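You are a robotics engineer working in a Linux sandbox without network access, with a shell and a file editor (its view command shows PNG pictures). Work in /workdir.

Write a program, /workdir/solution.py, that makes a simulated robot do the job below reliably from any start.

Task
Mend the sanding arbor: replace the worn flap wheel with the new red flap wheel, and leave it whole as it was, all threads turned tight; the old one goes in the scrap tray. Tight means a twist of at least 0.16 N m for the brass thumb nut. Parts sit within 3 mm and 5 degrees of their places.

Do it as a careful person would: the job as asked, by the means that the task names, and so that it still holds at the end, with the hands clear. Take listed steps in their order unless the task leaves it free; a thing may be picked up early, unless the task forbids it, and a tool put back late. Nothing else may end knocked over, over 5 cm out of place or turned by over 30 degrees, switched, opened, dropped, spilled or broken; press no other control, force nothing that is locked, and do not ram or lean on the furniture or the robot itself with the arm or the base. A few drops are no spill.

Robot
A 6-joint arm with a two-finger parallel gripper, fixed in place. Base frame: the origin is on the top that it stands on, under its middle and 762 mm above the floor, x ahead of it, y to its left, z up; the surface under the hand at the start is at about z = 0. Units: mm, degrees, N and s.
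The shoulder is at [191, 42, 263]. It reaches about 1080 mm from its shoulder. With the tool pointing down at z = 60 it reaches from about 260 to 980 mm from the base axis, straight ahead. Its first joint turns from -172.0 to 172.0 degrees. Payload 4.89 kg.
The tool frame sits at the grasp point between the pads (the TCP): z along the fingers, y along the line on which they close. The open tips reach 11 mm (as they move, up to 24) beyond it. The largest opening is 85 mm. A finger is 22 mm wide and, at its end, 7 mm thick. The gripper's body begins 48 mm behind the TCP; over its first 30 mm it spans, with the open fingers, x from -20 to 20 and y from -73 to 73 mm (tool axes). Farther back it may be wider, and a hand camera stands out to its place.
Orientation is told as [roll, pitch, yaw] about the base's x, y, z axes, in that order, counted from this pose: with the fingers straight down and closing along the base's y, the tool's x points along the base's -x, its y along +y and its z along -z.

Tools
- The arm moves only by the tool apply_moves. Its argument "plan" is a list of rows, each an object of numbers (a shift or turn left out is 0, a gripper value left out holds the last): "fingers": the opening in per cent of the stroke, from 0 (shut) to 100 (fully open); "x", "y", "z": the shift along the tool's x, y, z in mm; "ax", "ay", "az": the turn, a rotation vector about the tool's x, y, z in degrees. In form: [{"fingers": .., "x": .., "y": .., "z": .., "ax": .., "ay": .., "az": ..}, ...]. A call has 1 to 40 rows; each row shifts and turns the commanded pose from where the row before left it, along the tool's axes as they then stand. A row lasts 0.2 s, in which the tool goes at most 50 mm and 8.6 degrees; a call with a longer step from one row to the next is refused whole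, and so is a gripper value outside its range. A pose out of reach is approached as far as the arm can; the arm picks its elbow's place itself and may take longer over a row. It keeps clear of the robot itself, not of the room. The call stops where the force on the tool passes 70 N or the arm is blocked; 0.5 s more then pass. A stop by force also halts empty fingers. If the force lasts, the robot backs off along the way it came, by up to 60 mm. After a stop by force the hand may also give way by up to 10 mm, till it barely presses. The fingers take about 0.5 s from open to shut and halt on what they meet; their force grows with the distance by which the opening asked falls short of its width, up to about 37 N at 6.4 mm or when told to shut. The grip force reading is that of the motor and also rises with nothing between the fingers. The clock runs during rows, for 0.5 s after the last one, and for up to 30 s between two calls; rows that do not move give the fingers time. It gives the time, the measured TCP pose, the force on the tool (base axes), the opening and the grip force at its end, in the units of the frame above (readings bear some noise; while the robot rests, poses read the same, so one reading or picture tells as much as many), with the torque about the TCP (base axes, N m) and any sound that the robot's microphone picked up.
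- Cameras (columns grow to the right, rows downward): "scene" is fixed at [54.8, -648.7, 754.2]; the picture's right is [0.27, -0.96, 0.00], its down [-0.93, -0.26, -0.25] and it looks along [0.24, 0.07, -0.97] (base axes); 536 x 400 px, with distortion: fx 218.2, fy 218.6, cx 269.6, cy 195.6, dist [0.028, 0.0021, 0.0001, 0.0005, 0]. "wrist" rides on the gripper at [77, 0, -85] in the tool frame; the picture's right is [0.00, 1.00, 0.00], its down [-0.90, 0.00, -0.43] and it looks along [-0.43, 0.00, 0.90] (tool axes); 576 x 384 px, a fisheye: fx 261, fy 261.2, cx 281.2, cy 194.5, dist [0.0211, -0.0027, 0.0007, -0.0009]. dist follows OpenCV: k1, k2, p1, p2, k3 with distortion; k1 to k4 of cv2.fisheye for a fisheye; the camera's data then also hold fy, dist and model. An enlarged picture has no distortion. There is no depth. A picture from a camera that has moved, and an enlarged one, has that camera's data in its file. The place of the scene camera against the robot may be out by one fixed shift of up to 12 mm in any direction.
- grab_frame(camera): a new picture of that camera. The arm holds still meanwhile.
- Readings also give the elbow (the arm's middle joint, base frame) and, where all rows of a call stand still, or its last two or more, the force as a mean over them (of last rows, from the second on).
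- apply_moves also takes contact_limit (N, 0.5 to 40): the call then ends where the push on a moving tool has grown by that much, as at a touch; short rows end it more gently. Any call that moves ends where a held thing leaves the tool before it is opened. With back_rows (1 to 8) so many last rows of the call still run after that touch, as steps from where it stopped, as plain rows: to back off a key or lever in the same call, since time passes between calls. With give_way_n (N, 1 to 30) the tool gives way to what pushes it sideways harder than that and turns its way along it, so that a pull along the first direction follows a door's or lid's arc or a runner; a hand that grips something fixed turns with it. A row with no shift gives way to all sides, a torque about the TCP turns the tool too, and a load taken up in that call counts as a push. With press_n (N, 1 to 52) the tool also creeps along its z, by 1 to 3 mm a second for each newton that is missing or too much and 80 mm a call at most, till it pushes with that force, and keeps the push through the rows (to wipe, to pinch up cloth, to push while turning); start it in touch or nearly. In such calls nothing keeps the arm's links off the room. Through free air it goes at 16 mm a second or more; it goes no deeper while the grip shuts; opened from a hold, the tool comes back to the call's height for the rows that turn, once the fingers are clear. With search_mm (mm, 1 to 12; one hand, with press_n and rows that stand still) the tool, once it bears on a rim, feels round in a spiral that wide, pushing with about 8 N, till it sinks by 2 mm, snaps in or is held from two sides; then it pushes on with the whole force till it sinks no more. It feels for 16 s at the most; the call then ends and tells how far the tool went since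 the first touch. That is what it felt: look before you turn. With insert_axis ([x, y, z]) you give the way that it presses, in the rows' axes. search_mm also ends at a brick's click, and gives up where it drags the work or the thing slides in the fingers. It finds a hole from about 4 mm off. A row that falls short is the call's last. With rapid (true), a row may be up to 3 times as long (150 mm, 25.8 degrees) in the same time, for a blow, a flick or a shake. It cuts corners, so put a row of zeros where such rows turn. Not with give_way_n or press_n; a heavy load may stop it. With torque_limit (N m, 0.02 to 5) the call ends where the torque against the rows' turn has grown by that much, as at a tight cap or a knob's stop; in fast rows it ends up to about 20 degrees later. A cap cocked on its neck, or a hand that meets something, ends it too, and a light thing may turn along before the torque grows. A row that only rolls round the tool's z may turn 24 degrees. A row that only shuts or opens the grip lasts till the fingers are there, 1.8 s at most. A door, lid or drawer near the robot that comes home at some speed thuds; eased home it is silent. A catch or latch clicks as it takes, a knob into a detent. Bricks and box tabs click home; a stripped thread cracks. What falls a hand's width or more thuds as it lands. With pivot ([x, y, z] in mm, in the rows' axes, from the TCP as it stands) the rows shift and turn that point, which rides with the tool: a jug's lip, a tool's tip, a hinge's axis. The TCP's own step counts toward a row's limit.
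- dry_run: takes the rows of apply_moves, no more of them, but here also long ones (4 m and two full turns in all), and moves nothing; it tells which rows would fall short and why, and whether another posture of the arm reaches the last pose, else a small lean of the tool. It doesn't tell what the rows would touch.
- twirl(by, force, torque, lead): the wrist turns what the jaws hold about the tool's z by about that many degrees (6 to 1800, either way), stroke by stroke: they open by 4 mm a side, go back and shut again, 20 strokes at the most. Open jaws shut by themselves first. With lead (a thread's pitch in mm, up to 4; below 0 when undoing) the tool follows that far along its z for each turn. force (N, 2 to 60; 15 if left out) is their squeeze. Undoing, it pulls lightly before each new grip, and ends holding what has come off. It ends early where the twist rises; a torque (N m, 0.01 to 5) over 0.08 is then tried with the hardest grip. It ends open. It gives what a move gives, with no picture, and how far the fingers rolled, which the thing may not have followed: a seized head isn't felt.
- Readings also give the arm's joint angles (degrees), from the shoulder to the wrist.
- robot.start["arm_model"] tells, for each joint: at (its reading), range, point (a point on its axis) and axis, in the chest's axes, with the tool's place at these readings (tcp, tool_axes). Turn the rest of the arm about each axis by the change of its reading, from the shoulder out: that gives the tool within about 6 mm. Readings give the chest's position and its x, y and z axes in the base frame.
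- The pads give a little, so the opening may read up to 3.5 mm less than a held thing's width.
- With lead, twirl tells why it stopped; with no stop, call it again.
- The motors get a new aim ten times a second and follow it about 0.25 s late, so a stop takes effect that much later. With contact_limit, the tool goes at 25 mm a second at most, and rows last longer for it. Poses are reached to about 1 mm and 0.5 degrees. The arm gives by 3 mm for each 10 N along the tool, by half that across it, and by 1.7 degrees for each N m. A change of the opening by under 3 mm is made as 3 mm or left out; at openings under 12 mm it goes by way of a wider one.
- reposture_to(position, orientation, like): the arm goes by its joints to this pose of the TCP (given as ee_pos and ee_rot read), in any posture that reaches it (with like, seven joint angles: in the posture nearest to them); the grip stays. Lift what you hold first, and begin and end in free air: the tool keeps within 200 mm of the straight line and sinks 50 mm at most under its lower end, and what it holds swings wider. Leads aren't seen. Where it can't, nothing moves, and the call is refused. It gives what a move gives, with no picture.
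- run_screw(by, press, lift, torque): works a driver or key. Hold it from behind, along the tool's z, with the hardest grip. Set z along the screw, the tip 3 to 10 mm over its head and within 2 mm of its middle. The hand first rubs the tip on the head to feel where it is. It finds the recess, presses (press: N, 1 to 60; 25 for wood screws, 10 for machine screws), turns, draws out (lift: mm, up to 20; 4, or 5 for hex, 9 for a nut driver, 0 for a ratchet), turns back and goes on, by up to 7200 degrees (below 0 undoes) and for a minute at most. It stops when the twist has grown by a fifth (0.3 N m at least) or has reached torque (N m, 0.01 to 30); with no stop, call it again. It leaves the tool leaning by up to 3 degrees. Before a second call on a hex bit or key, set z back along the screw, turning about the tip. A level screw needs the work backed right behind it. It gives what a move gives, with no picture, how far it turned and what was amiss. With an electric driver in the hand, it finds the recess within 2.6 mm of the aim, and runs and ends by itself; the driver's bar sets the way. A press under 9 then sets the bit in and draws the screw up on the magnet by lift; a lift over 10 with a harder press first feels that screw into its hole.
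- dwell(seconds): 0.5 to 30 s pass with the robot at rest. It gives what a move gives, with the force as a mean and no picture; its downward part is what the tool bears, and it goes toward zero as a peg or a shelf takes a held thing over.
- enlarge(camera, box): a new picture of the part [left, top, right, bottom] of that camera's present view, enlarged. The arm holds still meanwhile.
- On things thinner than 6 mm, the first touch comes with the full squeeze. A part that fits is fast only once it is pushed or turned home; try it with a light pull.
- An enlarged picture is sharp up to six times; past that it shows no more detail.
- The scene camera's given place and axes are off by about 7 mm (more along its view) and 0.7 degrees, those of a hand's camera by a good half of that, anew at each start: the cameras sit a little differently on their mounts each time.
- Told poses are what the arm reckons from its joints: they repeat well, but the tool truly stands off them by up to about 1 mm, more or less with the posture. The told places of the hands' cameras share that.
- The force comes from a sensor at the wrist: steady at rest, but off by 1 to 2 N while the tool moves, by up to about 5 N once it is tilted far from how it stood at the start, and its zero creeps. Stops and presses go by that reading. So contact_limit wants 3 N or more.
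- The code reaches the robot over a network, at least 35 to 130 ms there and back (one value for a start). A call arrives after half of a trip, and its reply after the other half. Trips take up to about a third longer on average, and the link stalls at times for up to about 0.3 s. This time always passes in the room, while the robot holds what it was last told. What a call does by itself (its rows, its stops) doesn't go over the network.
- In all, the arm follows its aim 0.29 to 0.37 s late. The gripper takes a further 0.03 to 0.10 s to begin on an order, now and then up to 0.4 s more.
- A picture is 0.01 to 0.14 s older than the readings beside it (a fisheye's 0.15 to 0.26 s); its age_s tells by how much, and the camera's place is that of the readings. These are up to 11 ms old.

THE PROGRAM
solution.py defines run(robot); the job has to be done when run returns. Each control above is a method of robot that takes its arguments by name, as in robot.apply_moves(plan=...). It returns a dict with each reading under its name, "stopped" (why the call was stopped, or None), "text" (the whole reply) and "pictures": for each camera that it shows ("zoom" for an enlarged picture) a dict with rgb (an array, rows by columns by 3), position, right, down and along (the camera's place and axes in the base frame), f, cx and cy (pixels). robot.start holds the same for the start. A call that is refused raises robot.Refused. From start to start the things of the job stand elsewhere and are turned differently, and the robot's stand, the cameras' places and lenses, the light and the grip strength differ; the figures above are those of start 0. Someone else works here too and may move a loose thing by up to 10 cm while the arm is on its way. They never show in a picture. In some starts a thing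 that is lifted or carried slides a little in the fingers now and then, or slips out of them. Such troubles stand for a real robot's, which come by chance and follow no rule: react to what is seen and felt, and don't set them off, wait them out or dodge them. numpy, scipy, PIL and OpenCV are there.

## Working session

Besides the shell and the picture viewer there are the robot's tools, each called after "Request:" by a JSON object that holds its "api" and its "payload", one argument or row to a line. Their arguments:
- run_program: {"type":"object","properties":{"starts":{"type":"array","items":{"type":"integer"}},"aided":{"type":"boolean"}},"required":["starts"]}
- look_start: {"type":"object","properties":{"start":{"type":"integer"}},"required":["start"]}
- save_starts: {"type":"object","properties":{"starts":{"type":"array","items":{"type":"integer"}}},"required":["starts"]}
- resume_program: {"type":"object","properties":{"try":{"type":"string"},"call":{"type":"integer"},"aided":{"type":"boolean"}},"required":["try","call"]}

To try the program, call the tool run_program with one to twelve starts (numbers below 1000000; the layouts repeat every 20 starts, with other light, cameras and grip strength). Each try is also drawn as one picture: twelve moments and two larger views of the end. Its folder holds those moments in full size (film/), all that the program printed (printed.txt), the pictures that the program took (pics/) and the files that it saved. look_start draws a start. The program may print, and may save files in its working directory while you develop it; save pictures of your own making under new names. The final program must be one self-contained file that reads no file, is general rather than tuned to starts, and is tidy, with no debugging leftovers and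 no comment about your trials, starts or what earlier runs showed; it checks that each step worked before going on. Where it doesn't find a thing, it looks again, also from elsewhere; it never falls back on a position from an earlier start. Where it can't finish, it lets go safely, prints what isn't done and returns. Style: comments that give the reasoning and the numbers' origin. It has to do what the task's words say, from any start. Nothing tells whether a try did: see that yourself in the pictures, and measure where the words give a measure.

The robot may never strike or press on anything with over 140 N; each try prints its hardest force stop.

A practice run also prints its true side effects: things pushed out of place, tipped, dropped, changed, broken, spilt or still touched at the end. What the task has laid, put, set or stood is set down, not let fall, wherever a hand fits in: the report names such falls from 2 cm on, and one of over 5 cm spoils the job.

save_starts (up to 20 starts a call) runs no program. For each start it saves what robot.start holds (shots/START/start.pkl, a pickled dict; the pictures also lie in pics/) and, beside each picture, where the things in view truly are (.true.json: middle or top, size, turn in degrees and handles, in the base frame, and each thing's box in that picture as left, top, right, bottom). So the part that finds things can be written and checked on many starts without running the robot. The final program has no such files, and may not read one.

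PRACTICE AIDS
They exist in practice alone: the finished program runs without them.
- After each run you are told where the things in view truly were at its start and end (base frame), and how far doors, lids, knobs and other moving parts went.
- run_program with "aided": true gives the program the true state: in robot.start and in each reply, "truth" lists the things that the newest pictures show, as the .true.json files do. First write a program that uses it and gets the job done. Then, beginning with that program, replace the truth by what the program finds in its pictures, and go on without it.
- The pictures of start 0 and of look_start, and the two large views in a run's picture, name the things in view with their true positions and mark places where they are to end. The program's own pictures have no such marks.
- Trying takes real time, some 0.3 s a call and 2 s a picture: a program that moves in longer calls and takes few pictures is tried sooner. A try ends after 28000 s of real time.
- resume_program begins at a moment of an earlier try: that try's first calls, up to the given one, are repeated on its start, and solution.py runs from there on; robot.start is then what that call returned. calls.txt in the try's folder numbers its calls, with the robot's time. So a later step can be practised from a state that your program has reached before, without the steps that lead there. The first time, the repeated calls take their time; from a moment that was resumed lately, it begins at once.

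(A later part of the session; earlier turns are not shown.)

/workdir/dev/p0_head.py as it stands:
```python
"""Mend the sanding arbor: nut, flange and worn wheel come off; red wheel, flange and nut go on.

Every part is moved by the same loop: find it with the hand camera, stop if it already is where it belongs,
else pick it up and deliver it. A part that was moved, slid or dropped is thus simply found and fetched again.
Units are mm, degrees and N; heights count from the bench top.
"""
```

```bash
cd /workdir && cat dev/p4_job.py
```

```text
# ---------------------------------------------------------------- the job

# Share of a fitted outline that must lie on edges for the part to count as seen.
SEEN = 0.3


class Job:
    def __init__(self, robot):
        self.robot, self.arm, self.bench = robot, Arm(robot), None
        self.where = {}
        self.stack = [SPINDLE, WORN, FLANGE, NUT]
        self.held = self.in_hand = self.overview = self.first_overview = None
        self.blocked_yaws = []

    # ------------------------------------------------------------ looking

    def travel(self, goal, axes=None, **options):
        """Up, then across: at travel height nothing on the mat is in the way."""
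        self.arm.rise(max(CLEAR, min(goal[2], 330)))
        self.arm.move(goal, hand_down(self.bench.yaw) if axes is None else axes, **options)

    def survey(self, back=0, along=0, roll=0):
        """A picture of the whole mat. From 330 mm the camera spans it and the fingers hide only what lies behind."""
        goal = self.bench.place(back - 50, along, 330)
        self.travel(goal, hand_down(self.bench.yaw + roll), opening=None if self.arm.laden else 85)
        self.overview = self.arm.look()
        return self.overview

    def surveys(self):
        """Views from further places, for what the first one hides or shows in glare."""
        for place in ((0, 0, 0), (-50, 150, 0), (-50, -150, 0), (20, 0, 180), (-150, 0, 0)):
            try:
                yield self.survey(*place)
            except Setback as trouble:
                print("no view from there:", trouble)

    def find_bench(self):
        """Find the mat in the first pictures, then measure it and the tray from above."""
        pictures = list(self.robot.start["pictures"].values())
        for _ in range(3):
            for middle, heading in likely_mats(pictures):
                self.arm.unfold(middle)
                self.bench = Bench(middle, heading)
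                if self.measure_bench():
                    return
            self.arm.move(self.arm.tcp + 40 * UP, hand_down(yaw_of(self.arm.axes) + 120))
            pictures = [self.robot.grab_frame(camera=name)["pictures"][name] for name in ("scene", "wrist")]
        raise GiveUp("the mat with the tray wasn't found")

    def measure_bench(self):
        for _ in range(4):
            view, guess = self.survey(), self.bench
            chart = Chart(view, at_height(guess.middle, MAT_TOP), 500, 3)
            patches = chart.blobs(chart.green(), 30000)
            if not patches:
                return False
            middle, sides, heading = cv2.minAreaRect(patches[0][:, :2].astype(np.float32))
            bench = self.bench = Bench(at_height(middle, 0), heading + 90 * (sides[0] > sides[1]), np.sort(sides) / 2)
            if gap(bench.middle, guess.middle) > 30 or abs(wrap(bench.yaw - guess.yaw)) > 10:
                continue
            bench.hue = np.median(chart.hue[chart.green() & bench.on_mat(chart.points)], 0)
            self.first_overview = view
            return self.find_tray(view)
        return False

    def find_tray(self, view):
        chart = Chart(view, at_height(self.bench.middle, (MAT_TOP + TRAY_RIM) / 2), 500, 3)
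        for patch in chart.blobs(self.bench.coloured(chart, TRAY_HUE, 0.24), 6000):
            middle, sides, _ = cv2.minAreaRect(patch[:, :2].astype(np.float32))
            if np.abs(np.array(sides) - 2 * TRAY_HALF).max() < 40:
                self.bench.tray = at_height(middle, 0)
                return True
        return False

    def find_arbor(self):
        """Find the brass nut on the arbor, and use it to learn how the camera truly sits on the hand."""
        arm, bench = self.arm, self.bench
        for view in self.surveys():
            chart = Chart(view, at_height(bench.middle, NUT.seat + NUT.height), 400, 2)
            for patch in chart.blobs(bench.coloured(chart, NUT.hue, 0.38) & bench.on_mat(chart.points), 200)[:3]:
                guess = Pose(at_height(patch.mean(0), NUT.seat))
                guess = find_level(NUT, arm.look(guess.at(15), 50), guess, 15, standing(NUT.seat, 3))
                if guess.score < SEEN:
                    continue
                views = []
                # Far and near, steep and slanting views tell the camera's tilt from its shift; the half turn
                # tells both from the nut's own place.
                for roll, x, z in ((0, 0, 130), (0, 60, 45), (0, 0, 45), (180, 0, 45), (180, 0, 130)):
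                    axes = hand_down(bench.yaw + roll)
                    arm.move(at_height(guess.foot, NUT.seat + NUT.height) - axes @ [x, 0, z], axes)
                    views.append(arm.look(guess.at(15), 30))
                mount, pose, miss = calibrate(NUT, views, Pose(at_height(guess.foot, NUT.seat)))
                if pose.score > SEEN and miss < 0.8:
                    arm.mount, bench.arbor = mount, at_height(pose.foot, 0)
                    for part in self.stack:
                        self.where[part] = Pose(at_height(pose.foot, part.seat))
                    for old in (self.overview, self.first_overview):
                        old.remount(mount)
                    return
        raise GiveUp("the arbor with its brass nut wasn't found")

    def on_spindle(self, pose):
        return gap(pose.foot, self.bench.arbor) < 5 and pose.foot[2] > HOLDER_TOP + 10 and pose.tilt < 20

    def has_colour(self, part, pose, view):
        """Wheels differ only in colour, so the flaps' has to fit; bare metal takes on any colour in glare."""
        if part not in (RED, WORN):
            return True
        ring = [part.middle(pose) + 21 * np.array([np.cos(a), np.sin(a), 0]) for a in np.arange(0, 6.2, 0.2)]
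        ring = np.array(ring) + UP * part.height / 2 * abs(pose.axis[2])
        flaps = cv2.remap(view.rgb, view.project(ring)[None].astype(np.float32), None, cv2.INTER_LINEAR)[0]
        return np.linalg.norm(np.median(hues(flaps), 0) - self.bench.hue - part.hue) < 0.35

    def inspect(self, part, guess):
        """The part's pose from two close views over the guess, or None if it isn't there."""
        arm, bench = self.arm, self.bench
        middle, views = part.middle(guess), []
        x, y, _ = bench.local(middle)
        sides = (-35, 35) if bench.local(arm.tcp)[1] < y else (35, -35)
        for side in sides:
            # The camera rides 77 mm ahead of the TCP, so it is nearly overhead, unless the leaflet is too near.
            self.travel(bench.place(min(x + 45, bench.half[0] - 60), y + side, CLEAR + 15), opening=85)
            views.append(arm.look(middle, part.radius + 28))
        pose = find_any(part, views, [guess], 25)
        if pose.score < SEEN or pose.tilt > 8:
            floor = bench.floor(middle)
            axes = [turn(UP, heading) @ turn([0, 1, 0], tilt) @ UP
                    for tilt in (30, 60, 90, 125) for heading in range(0, 360, 30)] + [UP, -UP]
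            guesses = [part.around(at_height(middle, 0), axis) for axis in axes]
            guesses = [Pose(g.foot + UP * (floor - part.lowest(g)), g.axis) for g in guesses]
            pose = max(pose, find_any(part, views, guesses, 30), key=lambda p: p.score)
        if pose.score < SEEN or not self.has_colour(part, pose, views[1]):
            return None
        self.close_view = views[1]
        return pose

    def candidates(self, part, view):
        """Patches of the part's colour, those nearest to where it last was first."""
        bench = self.bench
        chart = Chart(view, at_height(bench.middle, MAT_TOP + part.height * 0.7), 550, 2)
        mask = bench.coloured(chart, part.hue, 0.3 if part in (RED, NUT) else 0.15)
        spots = [patch.mean(0) for patch in chart.blobs(mask, 0.6 * part.radius ** 2)]
        if part in self.where:
            spots.sort(key=lambda spot: gap(spot, self.where[part].foot))
        return [Pose(at_height(spot, bench.floor(spot))) for spot in spots[:4]]

    def locate(self, part):
        """Look where the part last was, then wherever its colour shows."""
        def guesses():
            yield from [self.where[part]] if part in self.where else []
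            for view in self.surveys():
                yield from self.candidates(part, view)

        for guess in guesses():
            pose = self.inspect(part, guess)
            if pose:
                self.where[part] = pose
                return pose
        raise GiveUp(f"the {part.name} wasn't found")

    def measure_in_hand(self):
        """Where the held part is in the tool's axes; it may have slid since the last look."""
        arm, part, last = self.arm, self.held, self.in_hand
        guess = last.carried_by(arm.tcp, arm.axes)
        view = arm.look(part.middle(guess), part.radius + 12)

        def belief(pose):
            # The pads centre the part and square it; along and about them it is free to slide.
            local = pose.seen_from(arm.tcp, arm.axes)
            shift = part.middle(local) - part.middle(last)
            return np.r_[shift[0] / 4, part.middle(local)[1] / 0.7, shift[2] / 1.2,
                         np.degrees(local.axis - last.axis) / [4, 1.5, 4]]

        pose = find_level(part, view, guess, 10, belief)
        if pose.score < SEEN:
            raise Setback(f"the {part.name} doesn't sit in the fingers as it should")
        self.in_hand = pose.seen_from(arm.tcp, arm.axes)

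    # ------------------------------------------------------------ picking up and setting down

    def stack_top(self):
        return 104 if {WORN, RED} & set(self.stack) else SPINDLE.seat

    def fits(self, tcp, axes, opening, clutter):
        """The hand's clearance in a pose; -100 if it is out of reach or the hand or wrist would meet the bench."""
        points = tcp + hand_points(opening) @ axes.T
        joints = self.arm.posture(tcp, axes)
        if joints is None or self.arm.chain(joints)[0][3:, 2].min() < 130:
            return -100
        if (points[:, 2] - MAT_TOP * self.bench.on_mat(points)).min() < 0.5:
            return -100
        return self.bench.clearance(points, clutter, self.stack_top())

    def grip_point(self, part, pose, axes):
        height, width, bite = part.tilted_grip if pose.tilt > 12 else part.grip
        return pose.at(height) - axes[:, 2] * (tip_reach(width) - bite), width

    def plan_grip(self, part, pose):
        """The hand's axes for the grip with most room round it, turned little from the usual."""
        bench = self.bench
        if self.on_spindle(pose):
            return hand_down(bench.yaw)
        clutter = bench.clutter(self.close_view, part.middle(pose), 90)
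        clutter = clutter[np.linalg.norm((clutter - part.middle(pose))[:, :2], axis=1) > part.radius + 9]
        options = []
        for yaw in bench.yaw + np.arange(-180, 180, 10):
            axes = hand_down(yaw)
            skew = abs(90 - angle(axes[:, 1], pose.axis))
            tcp, width = self.grip_point(part, pose, axes)
            room = min(self.fits(tcp, axes, width + 18, clutter), 12)
            tried = sum(abs(wrap(2 * (yaw - other))) < 50 for other in self.blocked_yaws)
            options.append((room - 0.02 * abs(yaw - bench.yaw) - 0.7 * max(skew - 4, 0) - 15 * tried, yaw))
        return hand_down(max(options)[1])

    def reach_for(self, part, pose, axes):
        """Bring the open fingers round the part, looking just above it and again down there, in case it is moved."""
        arm = self.arm
        tcp, width = self.grip_point(part, pose, axes)
        self.travel(at_height(tcp, CLEAR + 5), axes, opening=width + 18)
        hover = part.highest(pose) + 45
        if hover < CLEAR and arm.move(at_height(tcp, hover), contact_limit=8):
            raise Setback(f"something is in the way above the {part.name}")
        pose = self.confirm(part, pose, 12)
        tcp, _ = self.grip_point(part, pose, axes)
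        arm.settle(at_height(tcp, arm.tcp[2]))
        if arm.move(tcp, step=10, contact_limit=6) and arm.tcp[2] > tcp[2] + 2:
            self.blocked_yaws.append(yaw_of(axes))
            raise Setback(f"the fingers met something on the way down to the {part.name}")
        return self.confirm(part, pose, 4)

    def confirm(self, part, pose, reach):
        """The pose, corrected by a look from where the hand is; its height and tilt are kept."""
        view = self.arm.look(part.middle(pose), part.radius + 14)

        def belief(trial):
            return np.r_[np.degrees(trial.axis - pose.axis), trial.foot[2] - pose.foot[2]] / 0.3

        seen = find_level(part, view, pose, reach, belief)
        if seen.score < 0.8 * SEEN:
            raise Setback(f"the {part.name} is no longer where it was")
        return seen

    def rested(self, part, pose):
        """A part that stands flat on a known face has that face's height, which beats what two pictures give."""
        level = part.seat if self.on_spindle(pose) else self.bench.floor(pose.foot)
        if pose.tilt < 5 and abs(pose.foot[2] - level) < 3.5:
            return Pose(at_height(pose.foot, level), UP, pose.score)
        return pose

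    def pick(self, part, pose):
        arm = self.arm
        pose = self.rested(part, pose)
        mounted = self.on_spindle(pose)
        pose = self.reach_for(part, pose, self.plan_grip(part, pose))
        if mounted and part is NUT:
            pose = self.unscrew(pose)
        else:
            arm.shut()
        if not part.grip[1] - 4 < arm.opening < part.tilted_grip[1] + 4:
            raise Setback(f"the fingers closed to {arm.opening} mm, not on the {part.name}")
        self.held, self.in_hand, arm.laden = part, pose.seen_from(arm.tcp, arm.axes), True
        self.in_hand.foot[1] -= part.middle(self.in_hand)[1]
        self.blocked_yaws = []
        if mounted:
            # Drawn off gently: the holder stands loose and would come along with a part that jams.
            if arm.move(arm.tcp + UP * (SPINDLE_TIP + 8 - pose.foot[2]), step=5, contact_limit=12):
                raise Setback(f"the {part.name} sticks on the spindle")
            self.stack = [other for other in self.stack if other is not part]
        arm.rise(CLEAR + 5)
        self.measure_in_hand()

    def lower_onto(self, spot, axes):
        """Set the held part down at a spot, by feel, and let go."""
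        arm, part = self.arm, self.held
        hanging = self.in_hand.carried_by(np.zeros(3), axes)
        goal = at_height(spot - part.middle(hanging), self.bench.floor(spot) - part.lowest(hanging))
        self.travel(at_height(goal, CLEAR + 5), axes)
        arm.move(at_height(goal, goal[2] + 50))
        if arm.move(goal + 8 * UP, step=10, contact_limit=5) and arm.tcp[2] > goal[2] + 14:
            raise Setback(f"something is in the way of the {part.name}")
        arm.move(goal - 10 * UP, step=1.5, contact_limit=4)
        self.let_go()

    def let_go(self):
        arm, part = self.arm, self.held
        self.where[part] = self.in_hand.carried_by(arm.tcp, arm.axes)
        arm.open(arm.opening + 16)
        self.held = None
        arm.move(arm.tcp + 35 * UP)

    def park(self):
        """Set the held part upright on a free spot of the mat near the arbor."""
        bench, part = self.bench, self.held
        taken = [pose.foot + part.radius * np.array([np.cos(a), np.sin(a), 0]) for other, pose in self.where.items()
                 for a in np.arange(0, 6.2, 0.5) if other is not part]
        clutter = np.vstack([bench.clutter(self.overview, bench.middle, 380), *taken])
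        spots = np.array([bench.place(x, y, 0) for x in np.arange(45 - bench.half[0], bench.half[0] - 60, 10)
                          for y in np.arange(45 - bench.half[1], bench.half[1] - 45, 10)])
        room = np.minimum.reduce([cKDTree(clutter[:, :2]).query(spots[:, :2])[0],
                                  box_distance(bench.local(spots, bench.arbor), HOLDER_HALF),
                                  box_distance(bench.local(spots, bench.tray), TRAY_HALF)])
        merit = np.minimum(room, part.radius + 40) - 0.1 * np.linalg.norm(spots - bench.arbor, axis=1)
        upright = hand_down(bench.yaw)
        upright = swing(upright @ self.in_hand.axis, UP) @ upright
        self.lower_onto(spots[merit.argmax()], upright)

    def scrap(self):
        self.lower_onto(self.bench.tray, hand_down(self.bench.yaw))

    def mount(self):
        """Slip the held part over the spindle and down to its seat; the nut, onto its thread and tight."""
        arm, bench, part, below = self.arm, self.bench, self.held, self.stack[-1]
        axes = hand_down(bench.yaw)
        # With the hand 50 mm short of it, the arbor shows beside the held part.
        self.travel(at_height(bench.arbor, CLEAR + 5) - 50 * axes[:, 0], axes)
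        bench.arbor = at_height(self.confirm(below, Pose(at_height(bench.arbor, below.seat)), 12).foot, 0)
        arm.move(at_height(bench.arbor, SPINDLE_TIP + 10) - axes @ self.in_hand.foot)
        self.measure_in_hand()
        lean = angle(self.in_hand.axis, -UP)
        if lean > 6:
            return self.park()
        if lean > 1.5:
            axes = swing(axes @ self.in_hand.axis, UP) @ axes
        hanging = axes @ self.in_hand.foot
        arm.settle(at_height(bench.arbor, SPINDLE_TIP + 5) - hanging, axes)
        if part is NUT:
            return self.screw_on(SPINDLE_TIP - hanging[2])
        seated = part.seat - hanging[2]
        for _ in range(3):
            arm.move(at_height(arm.tcp, seated - 5), step=2.5, contact_limit=6)
            if arm.tcp[2] < seated + 2.5:
                self.let_go()
                return
            arm.rows([{}] * 5, press_n=8, search_mm=4)
            if arm.tcp[2] < seated + 1.5:
                self.let_go()
                return
        raise Setback(f"the {part.name} doesn't go down the spindle")

    # ------------------------------------------------------------ the thread

    def threaded(self, rest):
        """Whether the held nut resists a lift of 4 mm, which the arm's give turns into about 12 N."""
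        arm, start = self.arm, self.arm.tcp
        arm.move(start + 4 * UP, step=1)
        if arm.force[2] > rest - 4.5:
            return False
        arm.move(start, step=1)
        return True

    def unscrew(self, pose):
        """Turn the nut up to the spindle's tip; ends holding it, free of the thread."""
        arm, height = self.arm, pose.foot[2]
        above = arm.tcp[2] - height
        for _ in range(16):
            if height < SPINDLE_TIP - 0.3:
                height += arm.twirl(-np.clip((SPINDLE_TIP - height) * 360 / PITCH, 120, 720), force=45, lead=-PITCH) \
                    * PITCH / 360
                continue
            if not arm.laden:
                arm.settle(at_height(self.bench.arbor, SPINDLE_TIP + above))
            rest, pose = arm.force[2], Pose(at_height(self.bench.arbor, arm.tcp[2] - above))
            arm.shut()
            start = arm.tcp
            if not self.threaded(rest):
                return Pose(pose.foot + arm.tcp - start)
            height -= 0.6
        raise Setback("the nut doesn't come off its thread")

    def screw_on(self, touch):
        """Start the nut without letting go, for it would fall if the thread hadn't caught; then run it down."""
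        arm = self.arm
        rest = arm.force[2]
        arm.move(at_height(arm.tcp, touch - 5), step=1.5, contact_limit=5)
        arm.rows([{"az": 15}] * 12, press_n=5)
        arm.aim = hand_down(yaw_of(arm.axes))
        if not self.threaded(rest):
            raise Setback("the nut didn't catch the thread")
        self.held = None
        self.where[NUT] = Pose(at_height(self.bench.arbor, NUT.seat))
        self.run_down()

    def run_down(self):
        arm = self.arm
        for _ in range(8):
            arm.twirl(720, force=30, lead=PITCH, torque=0.22)
            if arm.stopped:
                break
        arm.open(47)
        arm.rise(CLEAR)

    def prove_tight(self):
        """Twist the seated nut with the hardest grip until it bears well over the 0.16 N m asked for."""
        arm = self.arm
        self.reach_for(NUT, Pose(at_height(self.bench.arbor, NUT.seat)), hand_down(self.bench.yaw))
        zero = arm.twist
        arm.shut()
        borne = []
        for _ in range(12):
            arm.rows([{"az": 1}] * 3 + [{}] * 2)
            borne.append(-(arm.twist - zero))
            if min(borne[-2:]) > 0.2 and len(borne) > 1:
                break
        arm.open(47)
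        arm.move(at_height(arm.tcp, CLEAR))
        return np.mean(borne[-2:])

    # ------------------------------------------------------------ the steps

    def recover(self):
        """After a setback: note where a lost part would have fallen, and get the hand clear."""
        arm = self.arm
        if self.held and not arm.laden:
            spot = self.in_hand.carried_by(arm.tcp, arm.axes).foot
            self.where[self.held] = Pose(at_height(spot, self.bench.floor(spot)))
            self.held = None
        if not arm.laden:
            arm.open(min(85, max(arm.opening + 12, 47)))
        arm.rise(CLEAR + 5)
        if arm.laden:
            self.survey()
            self.park()

    def bring(self, part, arrived, deliver):
        for _ in range(10):
            try:
                pose = self.locate(part)
                if arrived(part, pose):
                    return
                self.pick(part, pose)
                deliver() if angle(self.in_hand.axis, -UP) < 6 else self.park()
            except Setback as trouble:
                print(f"{part.name}: {trouble}; looking again")
                self.recover()
        raise GiveUp(f"the {part.name} couldn't be put in its place")

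    def aside(self, part, pose):
        return not self.on_spindle(pose) and pose.tilt < 8

    def scrapped(self, part, pose):
        return self.bench.in_tray(pose.foot, part.radius) and pose.tilt < 8 and pose.foot[2] < TRAY_FLOOR + 5

    def seated(self, part, pose):
        if self.on_spindle(pose) and pose.tilt < 4 and abs(pose.foot[2] - part.seat) < 2:
            self.stack.append(part)
            return True
        return False

    def tighten(self):
        twist = self.prove_tight()
        if twist < 0.18:
            raise GiveUp(f"the nut bears only {twist:.2f} N m")

    def steps(self):
        return [("find the mat and the tray", self.find_bench),
                ("find the arbor", self.find_arbor),
                ("take off the nut", lambda: self.bring(NUT, self.aside, self.park)),
                ("take off the flange", lambda: self.bring(FLANGE, self.aside, self.park)),
                ("put the worn wheel in the tray", lambda: self.bring(WORN, self.scrapped, self.scrap)),
                ("put on the red wheel", lambda: self.bring(RED, self.seated, self.mount)),
                ("put on the flange", lambda: self.bring(FLANGE, self.seated, self.mount)),
                ("put on the nut", lambda: self.bring(NUT, self.seated, self.mount)),
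                ("tighten the nut", self.tighten)]


def run(robot):
    job = Job(robot)
    steps = job.steps()
    try:
        while steps:
            steps[0][1]()
            steps.pop(0)
        job.arm.rise(260)
        print("done")
    except (GiveUp, Setback, robot.Refused) as trouble:
        print(f"{trouble}. Not done: " + ", ".join(name for name, _ in steps))
```

```bash
cd /workdir && cat dev/hook.py dev/tools.py dev/sheet.py
```

```text
# ================================================================ development hook
import pickle as _pk, sys as _sys, time as _time, traceback as _tb
_LOG = open('log.txt', 'w'); _REC = []; _S = dict(n=0, truth=[], t=0)
def _log(*a): print(*a, file=_LOG, flush=True)
def _f(v, k=1): return '[' + ' '.join(f'{x:.{k}f}' for x in v) + ']'
def _who(d=2):
    f = _sys._getframe(d); out = []
    while f and len(out) < 2:
        n = f.f_code.co_name
        if n not in ('rows', 'move', 'look', 'note', 'call', 'wrapped', '<lambda>', 'travel', 'rise', 'settle'): out.append(n)
        f = f.f_back
    return '<'.join(out)
def _true(name):
    for t in _S['truth']:
        if t['name'] == name: return f"TRUE {t['centre']} y{t['yaw']} t{t['tilt']}".replace('.0', '').replace(',', '')
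    return ''
class _Spy:
    def __init__(s, r):
        s._r = r; s.Refused = r.Refused; s.start = {k: v for k, v in r.start.items() if k != 'truth'}
    def __getattr__(s, name):
        def call(**kw):
            if 'before' in _S: _S['before'](s, name, kw)
            r = getattr(s._r, name)(**kw); _S['n'] += 1
            if r.get('truth'): _S['truth'] = r['truth']
            for p in r.get('pictures', {}).values(): p['n'] = _S['n']; p['truth'] = r.get('truth')
            if 'ee_pos' in r:
                _S['t'] = r['t']
                o = ' '.join(f'{k}={v}' for k, v in kw.items() if k not in ('plan', 'position', 'like'))
                _log(_S['n'], r['t'], name[:5], _who(), _f(r['ee_pos']), _f(r['ee_rot']), 'F', _f(r.get('mean force', r['ft_force'])), 'Mz', r['moment'][2], 'w', r['gripper_width'], o,
                     r.get('fingers rolled', ''), r.get('the tool went since the first touch', ''), (r['stopped'] or '').split(';')[0][:90], r.get('sound', ''))
            return r
        return call
def _pack(v): return dict({k: x for k, x in v.data.items() if k != 'rgb'}, hand=v.hand, mount=_S['job'].arm.mount)
def _wrap_fit(name):
    fn = globals()[name]
    def wrapped(shape, views, guess, *a):
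        t0 = _time.process_time(); p = fn(shape, views, guess, *a)
        if _who() .startswith('calibrate'): return p
        vs = views if isinstance(views, list) else [views]
        _log('    FIT', _who(), shape.name, [v.data.get('n') for v in vs], 'mid', _f(shape.middle(p)), 'axis', _f(np.degrees(p.axis[:2])), 't%.1f' % p.tilt, 'score %.2f' % p.score, _true(shape.name), '%.1fs' % (_time.process_time() - t0))
        g = guess[0] if isinstance(guess, list) else guess
        _REC.append(dict(who=_who(), part=shape.name, views=[_pack(v) for v in vs], guess=(g.foot, g.axis), fit=(p.foot, p.axis, p.score)))
        _pk.dump(_REC, open('fits.pkl', 'wb'))
        return p
    globals()[name] = wrapped
_wrap_fit('find_level'); _wrap_fit('find_any')
_cal = calibrate
def calibrate(*a):
    m, p, miss = _cal(*a); _log('    CAL', _f(m, 2), _f(p.foot), '%.2f miss %.2f' % (p.score, miss), _true(NUT.name)); return m, p, miss
_init = Job.__init__
def _job_init(s, robot): _init(s, robot); _S['job'] = s
Job.__init__ = _job_init
_print = print
def print(*a, **k):
    _print(*a, **k)
    if 'file' not in k: _print('PRINT', *a, file=_LOG, flush=True)
_run = run
def run(robot):
    try: _run(_Spy(robot))
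    except Exception:
        _log(_tb.format_exc()); raise
import sys,pickle,json,glob,time,os; sys.path.insert(0,'/workdir/dev')
os.system('cd /workdir && cat dev/p0_head.py dev/p1_vision.py dev/p2_arm.py dev/p3_bench.py dev/p4_job.py > dev/core.py')
from core import *
np.set_printoptions(precision=2,suppress=True,linewidth=200)
PARTS={p.name:p for p in (NUT,FLANGE,RED,WORN,SPINDLE)}
def view_of(run,d):
    f=glob.glob(f"{run}/pics/{d['n']:03d}_*.png")[0]
    return View(dict(d,rgb=cv2.imread(f)[...,::-1].copy()),d['mount'],d['hand'])
def fits(run): return pickle.load(open(run+'/fits.pkl','rb'))
def overlay(shape,view,pose,im=None,col=(0,255,255),crop=None,size=300,text=''):
    im=view.rgb.copy() if im is None else im
    px,_=drawn(view,pose,*shape.outline(pose,view))
    for u,v in px:
        if abs(u)<5000 and abs(v)<5000: cv2.circle(im,(int(u*16),int(v*16)),12,col,-1,cv2.LINE_AA,4)
    if crop:
        m=shape.middle(pose); k=int(crop*view.px_per_mm(m)); u=np.clip(view.project(m),0,im.shape[0]).astype(int)
        im=np.pad(im,((k,k),(k,k),(0,0)))[u[1]:u[1]+2*k,u[0]:u[0]+2*k]
    im=cv2.resize(im,(size,size),interpolation=cv2.INTER_AREA); cv2.putText(im,text,(3,14),0,.42,(255,255,0),1,cv2.LINE_AA)
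    return im
def grid(ims,cols,name='/tmp/a.png'):
    ims=list(ims); ims+=[ims[0]*0]*(-len(ims)%cols)
    cv2.imwrite(name,np.vstack([np.hstack(ims[i:i+cols]) for i in range(0,len(ims),cols)])[...,::-1])
import sys,glob,os
from PIL import Image, ImageDraw
def sheet(files,out,cols=5,w=288):
    ims=[Image.open(f).convert('RGB') for f in files]
    h=max(int(w*i.height/i.width) for i in ims)
    W=Image.new('RGB',(cols*w,h*((len(ims)+cols-1)//cols)))
    for j,(f,im) in enumerate(zip(files,ims)):
        im=im.resize((w,int(w*im.height/im.width)),Image.LANCZOS); ImageDraw.Draw(im).text((2,2),os.path.basename(f)[:-4],fill='yellow')
        W.paste(im,((j%cols)*w,(j//cols)*h))
    W.save(out)
if __name__=='__main__':
    sheet(sys.argv[4:],sys.argv[1],int(sys.argv[2]),int(sys.argv[3]))
```

```bash
cd /workdir && ls runs | tr '\n' ' '; echo; ls runs/012_start2 runs/012_start2/pics | tr '\n' ' '; echo; head -50 runs/012_start2/calls.txt | cut -c1-150; head -60 runs/012_start2/log.txt | cut -c1-220
```

```text
002_start0 003_start0 004_start0 005_start0 006_start0 007_start0 008_start16 009_start16 010_start1 010_start2 010_start3 010_start5 011_start10 011_start11 011_start12 011_start13 011_start14 011_start16 011_start18 011_start4 011_start6 011_start7 011_start8 011_start9 012_start0 012_start2 012_start5 
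runs/012_start2: calls.txt film film.png fits.pkl log.txt pics printed.txt solution.py  runs/012_start2/pics: 000_scene.json 000_scene.png 000_wrist.json 000_wrist.png 003_wrist.json 003_wrist.png 006_wrist.json 006_wrist.png 007_zoom.json 007_zoom.png 009_zoom.json 009_zoom.png 011_zoom.json 011_zoom.png 014_zoom.json 014_zoom.png 017_zoom.json 017_zoom.png 019_zoom.json 019_zoom.png 022_zoom.json 022_zoom.png 024_zoom.json 024_zoom.png 026_zoom.json 026_zoom.png 030_zoom.json 030_zoom.png 042_zoom.json 042_zoom.png 052_zoom.json 052_zoom.png 054_zoom.json 054_zoom.png 058_zoom.json 058_zoom.png 064_zoom.json 064_zoom.png 067_zoom.json 067_zoom.png 
1 1.3 s apply_moves
2 4.4 s apply_moves
3 4.5 s grab_frame
4 5.9 s apply_moves
5 6.0 s grab_frame
6 6.2 s enlarge
7 7.9 s apply_moves
8 8.0 s enlarge
9 9.7 s apply_moves
10 9.8 s enlarge
11 11.3 s apply_moves
12 11.4 s enlarge
13 17.1 s apply_moves
14 17.2 s enlarge
15 18.7 s apply_moves
16 18.8 s enlarge
17 25.9 s apply_moves
18 26.0 s enlarge
19 27.5 s apply_moves
20 27.6 s enlarge
21 29.6 s apply_moves
22 29.7 s enlarge
23 31.2 s apply_moves
24 33.8 s apply_moves
25 33.9 s enlarge
26 107.2 s twirl
27 172.2 s twirl
28 237.7 s twirl
29 239.0 s apply_moves
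30 240.6 s apply_moves
31 242.7 s apply_moves
32 244.0 s apply_moves
33 245.3 s apply_moves
34 245.4 s enlarge
35 247.8 s apply_moves
36 249.4 s apply_moves
37 252.2 s apply_moves
38 254.4 s apply_moves
39 255.9 s apply_moves
40 257.2 s apply_moves
41 258.9 s apply_moves
42 260.4 s apply_moves
43 260.5 s enlarge
44 262.2 s apply_moves
45 262.3 s enlarge
46 265.3 s apply_moves
47 270.6 s apply_moves
48 270.7 s enlarge
49 272.2 s apply_moves
50 273.5 s apply_moves
1 1.3 apply survey<measure_bench [391.0 -316.0 329.8] [0.0 0.0 0.0] F [-0.1 -0.0 -0.2] Mz -0.02 w 85.3     
2 4.4 apply survey<measure_bench [254.5 -715.1 329.9] [0.0 0.0 0.0] F [-0.1 -0.6 0.5] Mz 0.0 w 85.3     
4 5.9 apply survey<surveys [250.3 -720.0 330.3] [0.0 0.0 0.0] F [0.4 -0.1 0.1] Mz -0.01 w 85.3     
    FIT find_arbor<run brass thumb nut [6] mid [244.4 -718.6 125.8] axis [-0.0 0.0] t0.0 score 0.62 TRUE [245 -720 125] y-90 t0 0.1s
7 7.9 apply find_arbor<run [243.8 -718.7 262.8] [0.0 0.0 0.0] F [0.3 -0.5 -0.1] Mz 0.0 w 85.3     
9 9.7 apply find_arbor<run [305.4 -718.9 177.1] [0.0 0.0 0.0] F [0.5 -0.3 -0.0] Mz 0.01 w 85.3     
11 11.3 apply find_arbor<run [243.9 -718.4 178.3] [0.0 0.0 0.0] F [-0.1 -0.1 0.0] Mz 0.0 w 85.3     
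13 17.1 apply find_arbor<run [244.3 -718.1 177.6] [-0.1 0.0 179.8] F [0.2 -0.2 -0.2] Mz -0.01 w 85.3     
15 18.7 apply find_arbor<run [244.1 -718.3 262.4] [0.1 0.0 -179.7] F [-0.0 0.1 0.1] Mz -0.01 w 85.3     
    CAL [-1.31 0.41 -1.69 0.10 0.04 -0.15] [244.2 -719.9 117.6] 0.73 miss 0.10 TRUE [245 -720 125] y-90 t0
17 25.9 apply inspect<locate [289.4 -685.7 191.7] [0.1 0.0 -0.2] F [0.3 -0.3 0.1] Mz 0.01 w 85.3     
19 27.5 apply inspect<locate [288.8 -755.1 189.9] [0.1 0.0 -0.3] F [0.3 -0.5 0.1] Mz -0.01 w 85.3     
    FIT inspect<locate brass thumb nut [18, 20] mid [244.3 -719.8 125.5] axis [-0.5 0.1] t0.5 score 0.61 TRUE [245 -720 125] y-90 t0 0.5s
21 29.6 apply reach_for<pick [244.8 -719.8 180.1] [-0.4 -0.2 0.2] F [-0.3 -0.2 -0.2] Mz 0.0 w 48.1     
    FIT confirm<reach_for brass thumb nut [22] mid [244.2 -720.0 125.1] axis [0.0 -0.0] t0.0 score 0.73 TRUE [245 -720 125] y-90 t0 0.2s
23 31.2 apply reach_for<pick [243.9 -720.0 180.0] [0.1 0.0 0.2] F [0.3 -0.1 -0.0] Mz 0.0 w 48.1     
24 33.8 apply reach_for<pick [244.2 -720.1 143.3] [0.2 0.0 -0.3] F [0.2 -0.1 0.2] Mz 0.01 w 48.1 contact_limit=6    
    FIT confirm<reach_for brass thumb nut [25] mid [244.2 -719.8 125.1] axis [0.0 0.0] t0.0 score 0.74 TRUE [245 -720 125] y-90 t0 0.2s
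26 107.2 twirl twirl<unscrew [245.0 -720.0 146.2] [-0.6 0.6 -0.8] F [0.5 -0.3 0.1] Mz 0.0 w 44.7 by=-720.0 force=45 lead=-1.25 -720.0   
27 172.2 twirl twirl<unscrew [244.9 -719.7 149.5] [-0.9 0.4 -1.1] F [0.1 -0.1 0.3] Mz 0.0 w 44.7 by=-720.0 force=45 lead=-1.25 -720.0   
28 237.7 twirl twirl<unscrew [245.4 -719.4 152.0] [-1.2 -0.2 -32.6] F [-0.1 0.1 0.1] Mz 0.0 w 44.7 by=-688.5649783006261 force=45 lead=-1.25 -689.0   
29 239.0 apply unscrew<pick [244.2 -720.0 151.1] [-0.4 0.0 -32.6] F [-0.1 -0.1 0.3] Mz -0.01 w 44.7     
30 240.6 apply shut<unscrew [244.2 -719.3 151.2] [-0.2 0.0 -32.6] F [1.5 1.3 0.7] Mz -0.02 w 29.9     
31 242.7 apply threaded<unscrew [243.6 -719.8 154.7] [-0.2 0.0 -32.6] F [-0.0 0.1 -0.6] Mz -0.02 w 29.9     
32 244.0 apply pick<bring [243.9 -720.0 159.0] [0.5 0.1 -32.6] F [0.0 -0.2 -0.9] Mz -0.02 w 29.9 contact_limit=12    
33 245.3 apply pick<bring [243.7 -719.7 179.9] [-0.2 0.0 -32.6] F [0.1 0.1 -0.4] Mz -0.01 w 29.9     
    FIT measure_in_hand<pick brass thumb nut [34] mid [243.1 -719.5 161.3] axis [0.4 -0.2] t0.5 score 0.74 TRUE [244 -720 161] y-121 t0 0.2s
35 247.8 apply lower_onto<park [347.6 -752.3 180.5] [-0.5 -0.4 0.0] F [0.2 -0.2 -0.3] Mz -0.01 w 29.9     
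36 249.4 apply lower_onto<park [346.4 -752.1 88.0] [0.3 -0.7 0.0] F [-0.0 -0.4 -0.6] Mz 0.0 w 29.9     
37 252.2 apply lower_onto<park [347.0 -752.5 46.1] [-0.3 -0.4 0.0] F [-0.2 -0.2 -0.1] Mz 0.01 w 29.9 contact_limit=5    
38 254.4 apply lower_onto<park [347.0 -752.3 38.4] [-0.3 -0.4 0.0] F [-0.2 -0.1 0.8] Mz 0.0 w 29.9 contact_limit=4   stopped in row 8: the force on the tool changed by as much as was asked 
39 255.9 apply open<let_go [347.0 -752.2 38.4] [-0.3 -0.4 0.0] F [-0.2 -0.0 0.3] Mz 0.0 w 46.1     
40 257.2 apply let_go<lower_onto [346.9 -752.1 73.6] [0.2 -0.2 0.0] F [-0.2 0.0 0.2] Mz -0.01 w 46.1     
41 258.9 apply inspect<locate [347.0 -752.0 189.7] [-0.1 -0.3 0.0] F [-0.2 0.1 0.2] Mz -0.01 w 46.1     
42 260.4 apply inspect<locate [388.5 -718.7 190.3] [-0.1 -0.3 0.0] F [-0.1 0.0 -0.0] Mz -0.01 w 84.7     
44 262.2 apply inspect<locate [388.4 -786.2 190.3] [0.0 -0.3 0.0] F [0.1 -0.3 0.5] Mz -0.01 w 84.7     
    FIT inspect<locate brass thumb nut [43, 45] mid [348.0 -752.3 19.1] axis [-8.6 0.0] t8.6 score 0.50 TRUE [348 -752 20] y-88 t0 0.4s
    FIT inspect<locate brass thumb nut [43, 45] mid [347.4 -752.2 22.0] axis [8.9 -0.5] t171.1 score 0.55 TRUE [348 -752 20] y-88 t0 0.9s
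46 265.3 apply reach_for<pick [347.8 -752.3 179.9] [0.0 0.2 20.1] F [-0.1 -0.2 0.1] Mz -0.01 w 48.1     
47 270.6 apply reach_for<pick [347.2 -752.9 76.4] [0.0 0.2 20.1] F [-0.1 -0.2 0.4] Mz 0.0 w 48.1 contact_limit=8    
    FIT confirm<reach_for brass thumb nut [48] mid [347.2 -752.3 22.1] axis [8.8 -0.5] t171.1 score 0.46 TRUE [348 -752 20] y-88 t0 0.2s
49 272.2 apply reach_for<pick [348.2 -752.5 76.2] [0.0 0.2 20.1] F [-0.0 -0.1 0.5] Mz 0.0 w 48.1     
50 273.5 apply reach_for<pick [346.8 -751.9 76.3] [0.1 -0.3 19.6] F [-0.0 -0.2 0.2] Mz -0.01 w 48.1     
51 274.8 apply reach_for<pick [348.0 -752.2 75.9] [0.1 0.2 20.1] F [-0.1 -0.2 0.2] Mz -0.01 w 48.1     
52 276.1 apply reach_for<pick [347.3 -752.8 76.9] [0.1 -0.3 20.1] F [0.1 -0.2 -0.2] Mz 0.0 w 48.1     
53 278.8 apply reach_for<pick [346.9 -752.4 36.5] [-0.4 0.1 20.1] F [0.1 -0.2 0.4] Mz 0.0 w 48.1 contact_limit=6    
    FIT confirm<reach_for brass thumb nut [54] mid [347.1 -752.2 22.1] axis [8.8 -0.5] t171.1 score 0.41 TRUE [348 -752 20] y-88 t0 0.2s
55 280.6 apply shut<pick [346.8 -752.2 36.7] [-0.3 0.1 20.1] F [0.1 -0.2 0.6] Mz 0.0 w 29.3     
56 282.5 apply pick<bring [347.9 -752.0 179.7] [0.0 0.2 20.1] F [-0.1 0.1 -0.1] Mz -0.01 w 29.3     
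    FIT measure_in_hand<pick brass thumb nut [57] mid [348.2 -751.3 165.1] axis [8.3 -0.6] t171.7 score 0.48 TRUE [349 -752 162] y-88 t0 0.1s
58 286.9 apply lower_onto<park [355.9 -742.7 204.3] [-12.7 -79.8 -0.1] F [-4.8 -1.1 -7.7] Mz 0.24 w 29.3    stopped in row 17: the force on the tool passed its limit at 94 N (the readings are from a 
PRINT brass thumb nut: stopped in row 17: the force on the tool passed its limit at 94 N (the readings are from after the stop); the commanded pose is now the measured one; looking again
59 289.1 apply survey<recover [355.5 -744.8 255.1] [-175.8 -61.1 149.3] F [-1.9 -1.8 2.5] Mz 0.29 w 29.3     
PRINT the hand didn't get to its goal. Not done: take off the nut, take off the flange, put the worn wheel in the tray, put on the red wheel, put on the flange, put on the nut, tighten the nut
```

View /workdir/start0/pics/000_scene.png

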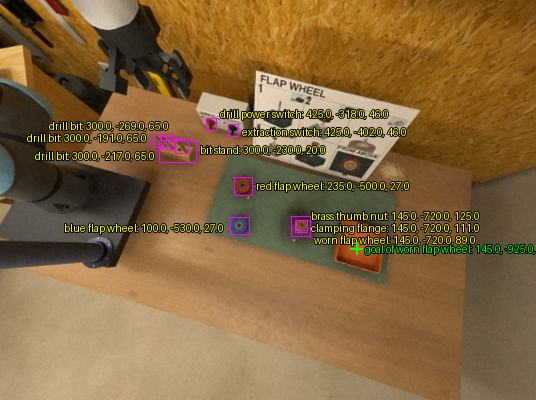

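```bash
cd /workdir && grep -n "FIT\|PRINT" runs/012_start0/log.txt | cut -c1-190 | tail -22; ls runs/012_start0/pics/*.png | wc -l; python dev/sheet.py /tmp/a.png 4 330 $(ls runs/012_start0/pics/*.png | sed -n '22,33p')
```

```text
170:    FIT inspect<locate worn flap wheel [175, 177] mid [377.3 -707.2 -2.1] axis [-47.8 1.8] t123.4 score 0.65 TRUE [145 -720 89] y-90 t0 0.3s
171:    FIT inspect<locate worn flap wheel [175, 177] mid [376.1 -703.6 13.4] axis [-46.1 10.7] t124.3 score 0.43 TRUE [145 -720 89] y-90 t0 0.9s
174:    FIT confirm<reach_for worn flap wheel [180] mid [371.3 -698.1 -2.1] axis [-47.8 1.8] t123.4 score 0.24 TRUE [145 -720 89] y-90 t0 0.1s
177:PRINT worn flap wheel: the fingers met something on the way down to the worn flap wheel; looking again
183:    FIT inspect<locate worn flap wheel [187, 189] mid [389.8 -707.7 21.1] axis [0.0 0.0] t0.0 score 0.00 TRUE [145 -720 89] y-90 t0 0.1s
184:    FIT inspect<locate worn flap wheel [187, 189] mid [376.7 -738.0 -7.4] axis [50.5 -0.5] t61.9 score 0.52 TRUE [145 -720 89] y-90 t0 1.3s
187:    FIT confirm<reach_for worn flap wheel [192] mid [377.5 -737.3 -7.4] axis [50.6 -0.5] t61.9 score 0.30 TRUE [145 -720 89] y-90 t0 0.1s
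191:PRINT worn flap wheel: the fingers met something on the way down to the worn flap wheel; looking again
197:    FIT inspect<locate worn flap wheel [200, 202] mid [363.5 -737.9 0.5] axis [0.0 0.0] t0.0 score 0.00 TRUE [145 -720 89] y-90 t0 0.1s
198:    FIT inspect<locate worn flap wheel [200, 202] mid [388.0 -750.3 29.0] axis [-39.5 -32.3] t117.0 score 0.28 TRUE [145 -720 89] y-90 t0 1.1s
203:    FIT inspect<locate worn flap wheel [207, 209] mid [374.2 -715.7 1.3] axis [-0.9 5.8] t5.9 score 0.05 TRUE [145 -720 89] y-90 t0 0.3s
204:    FIT inspect<locate worn flap wheel [207, 209] mid [365.2 -700.1 18.6] axis [50.5 0.1] t61.8 score 0.62 TRUE [145 -720 89] y-90 t0 0.9s
207:    FIT confirm<reach_for worn flap wheel [212] mid [369.7 -687.3 18.6] axis [50.5 -0.0] t61.8 score 0.52 TRUE [145 -720 89] y-90 t0 0.1s
213:    FIT confirm<reach_for worn flap wheel [218] mid [372.9 -693.4 18.6] axis [50.5 -0.0] t61.8 score 0.02 TRUE [145 -720 89] y-90 t0 0.2s
214:PRINT worn flap wheel: the worn flap wheel is no longer where it was; looking again
220:    FIT inspect<locate worn flap wheel [223, 225] mid [355.8 -722.2 35.9] axis [50.5 -0.1] t61.9 score 0.57 TRUE [145 -720 89] y-90 t0 0.3s
221:    FIT inspect<locate worn flap wheel [223, 225] mid [357.2 -726.3 35.9] axis [-47.3 0.7] t124.4 score 0.57 TRUE [145 -720 89] y-90 t0 0.7s
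226:    FIT inspect<locate worn flap wheel [230, 232] mid [376.5 -721.0 1.0] axis [-0.3 2.6] t2.7 score 0.04 TRUE [145 -720 89] y-90 t0 0.3s
227:    FIT inspect<locate worn flap wheel [230, 232] mid [401.8 -740.9 23.2] axis [-47.2 -1.5] t124.5 score 0.40 TRUE [145 -720 89] y-90 t0 0.8s
230:    FIT confirm<reach_for worn flap wheel [235] mid [380.7 -737.4 23.3] axis [-47.2 -1.5] t124.5 score 0.15 TRUE [145 -720 89] y-90 t0 0.1s
231:PRINT worn flap wheel: the worn flap wheel is no longer where it was; looking again
234:PRINT the worn flap wheel couldn't be put in its place. Not done: put the worn wheel in the tray, put on the red wheel, put on the flange, put on the nut, tighten the nut
76
```

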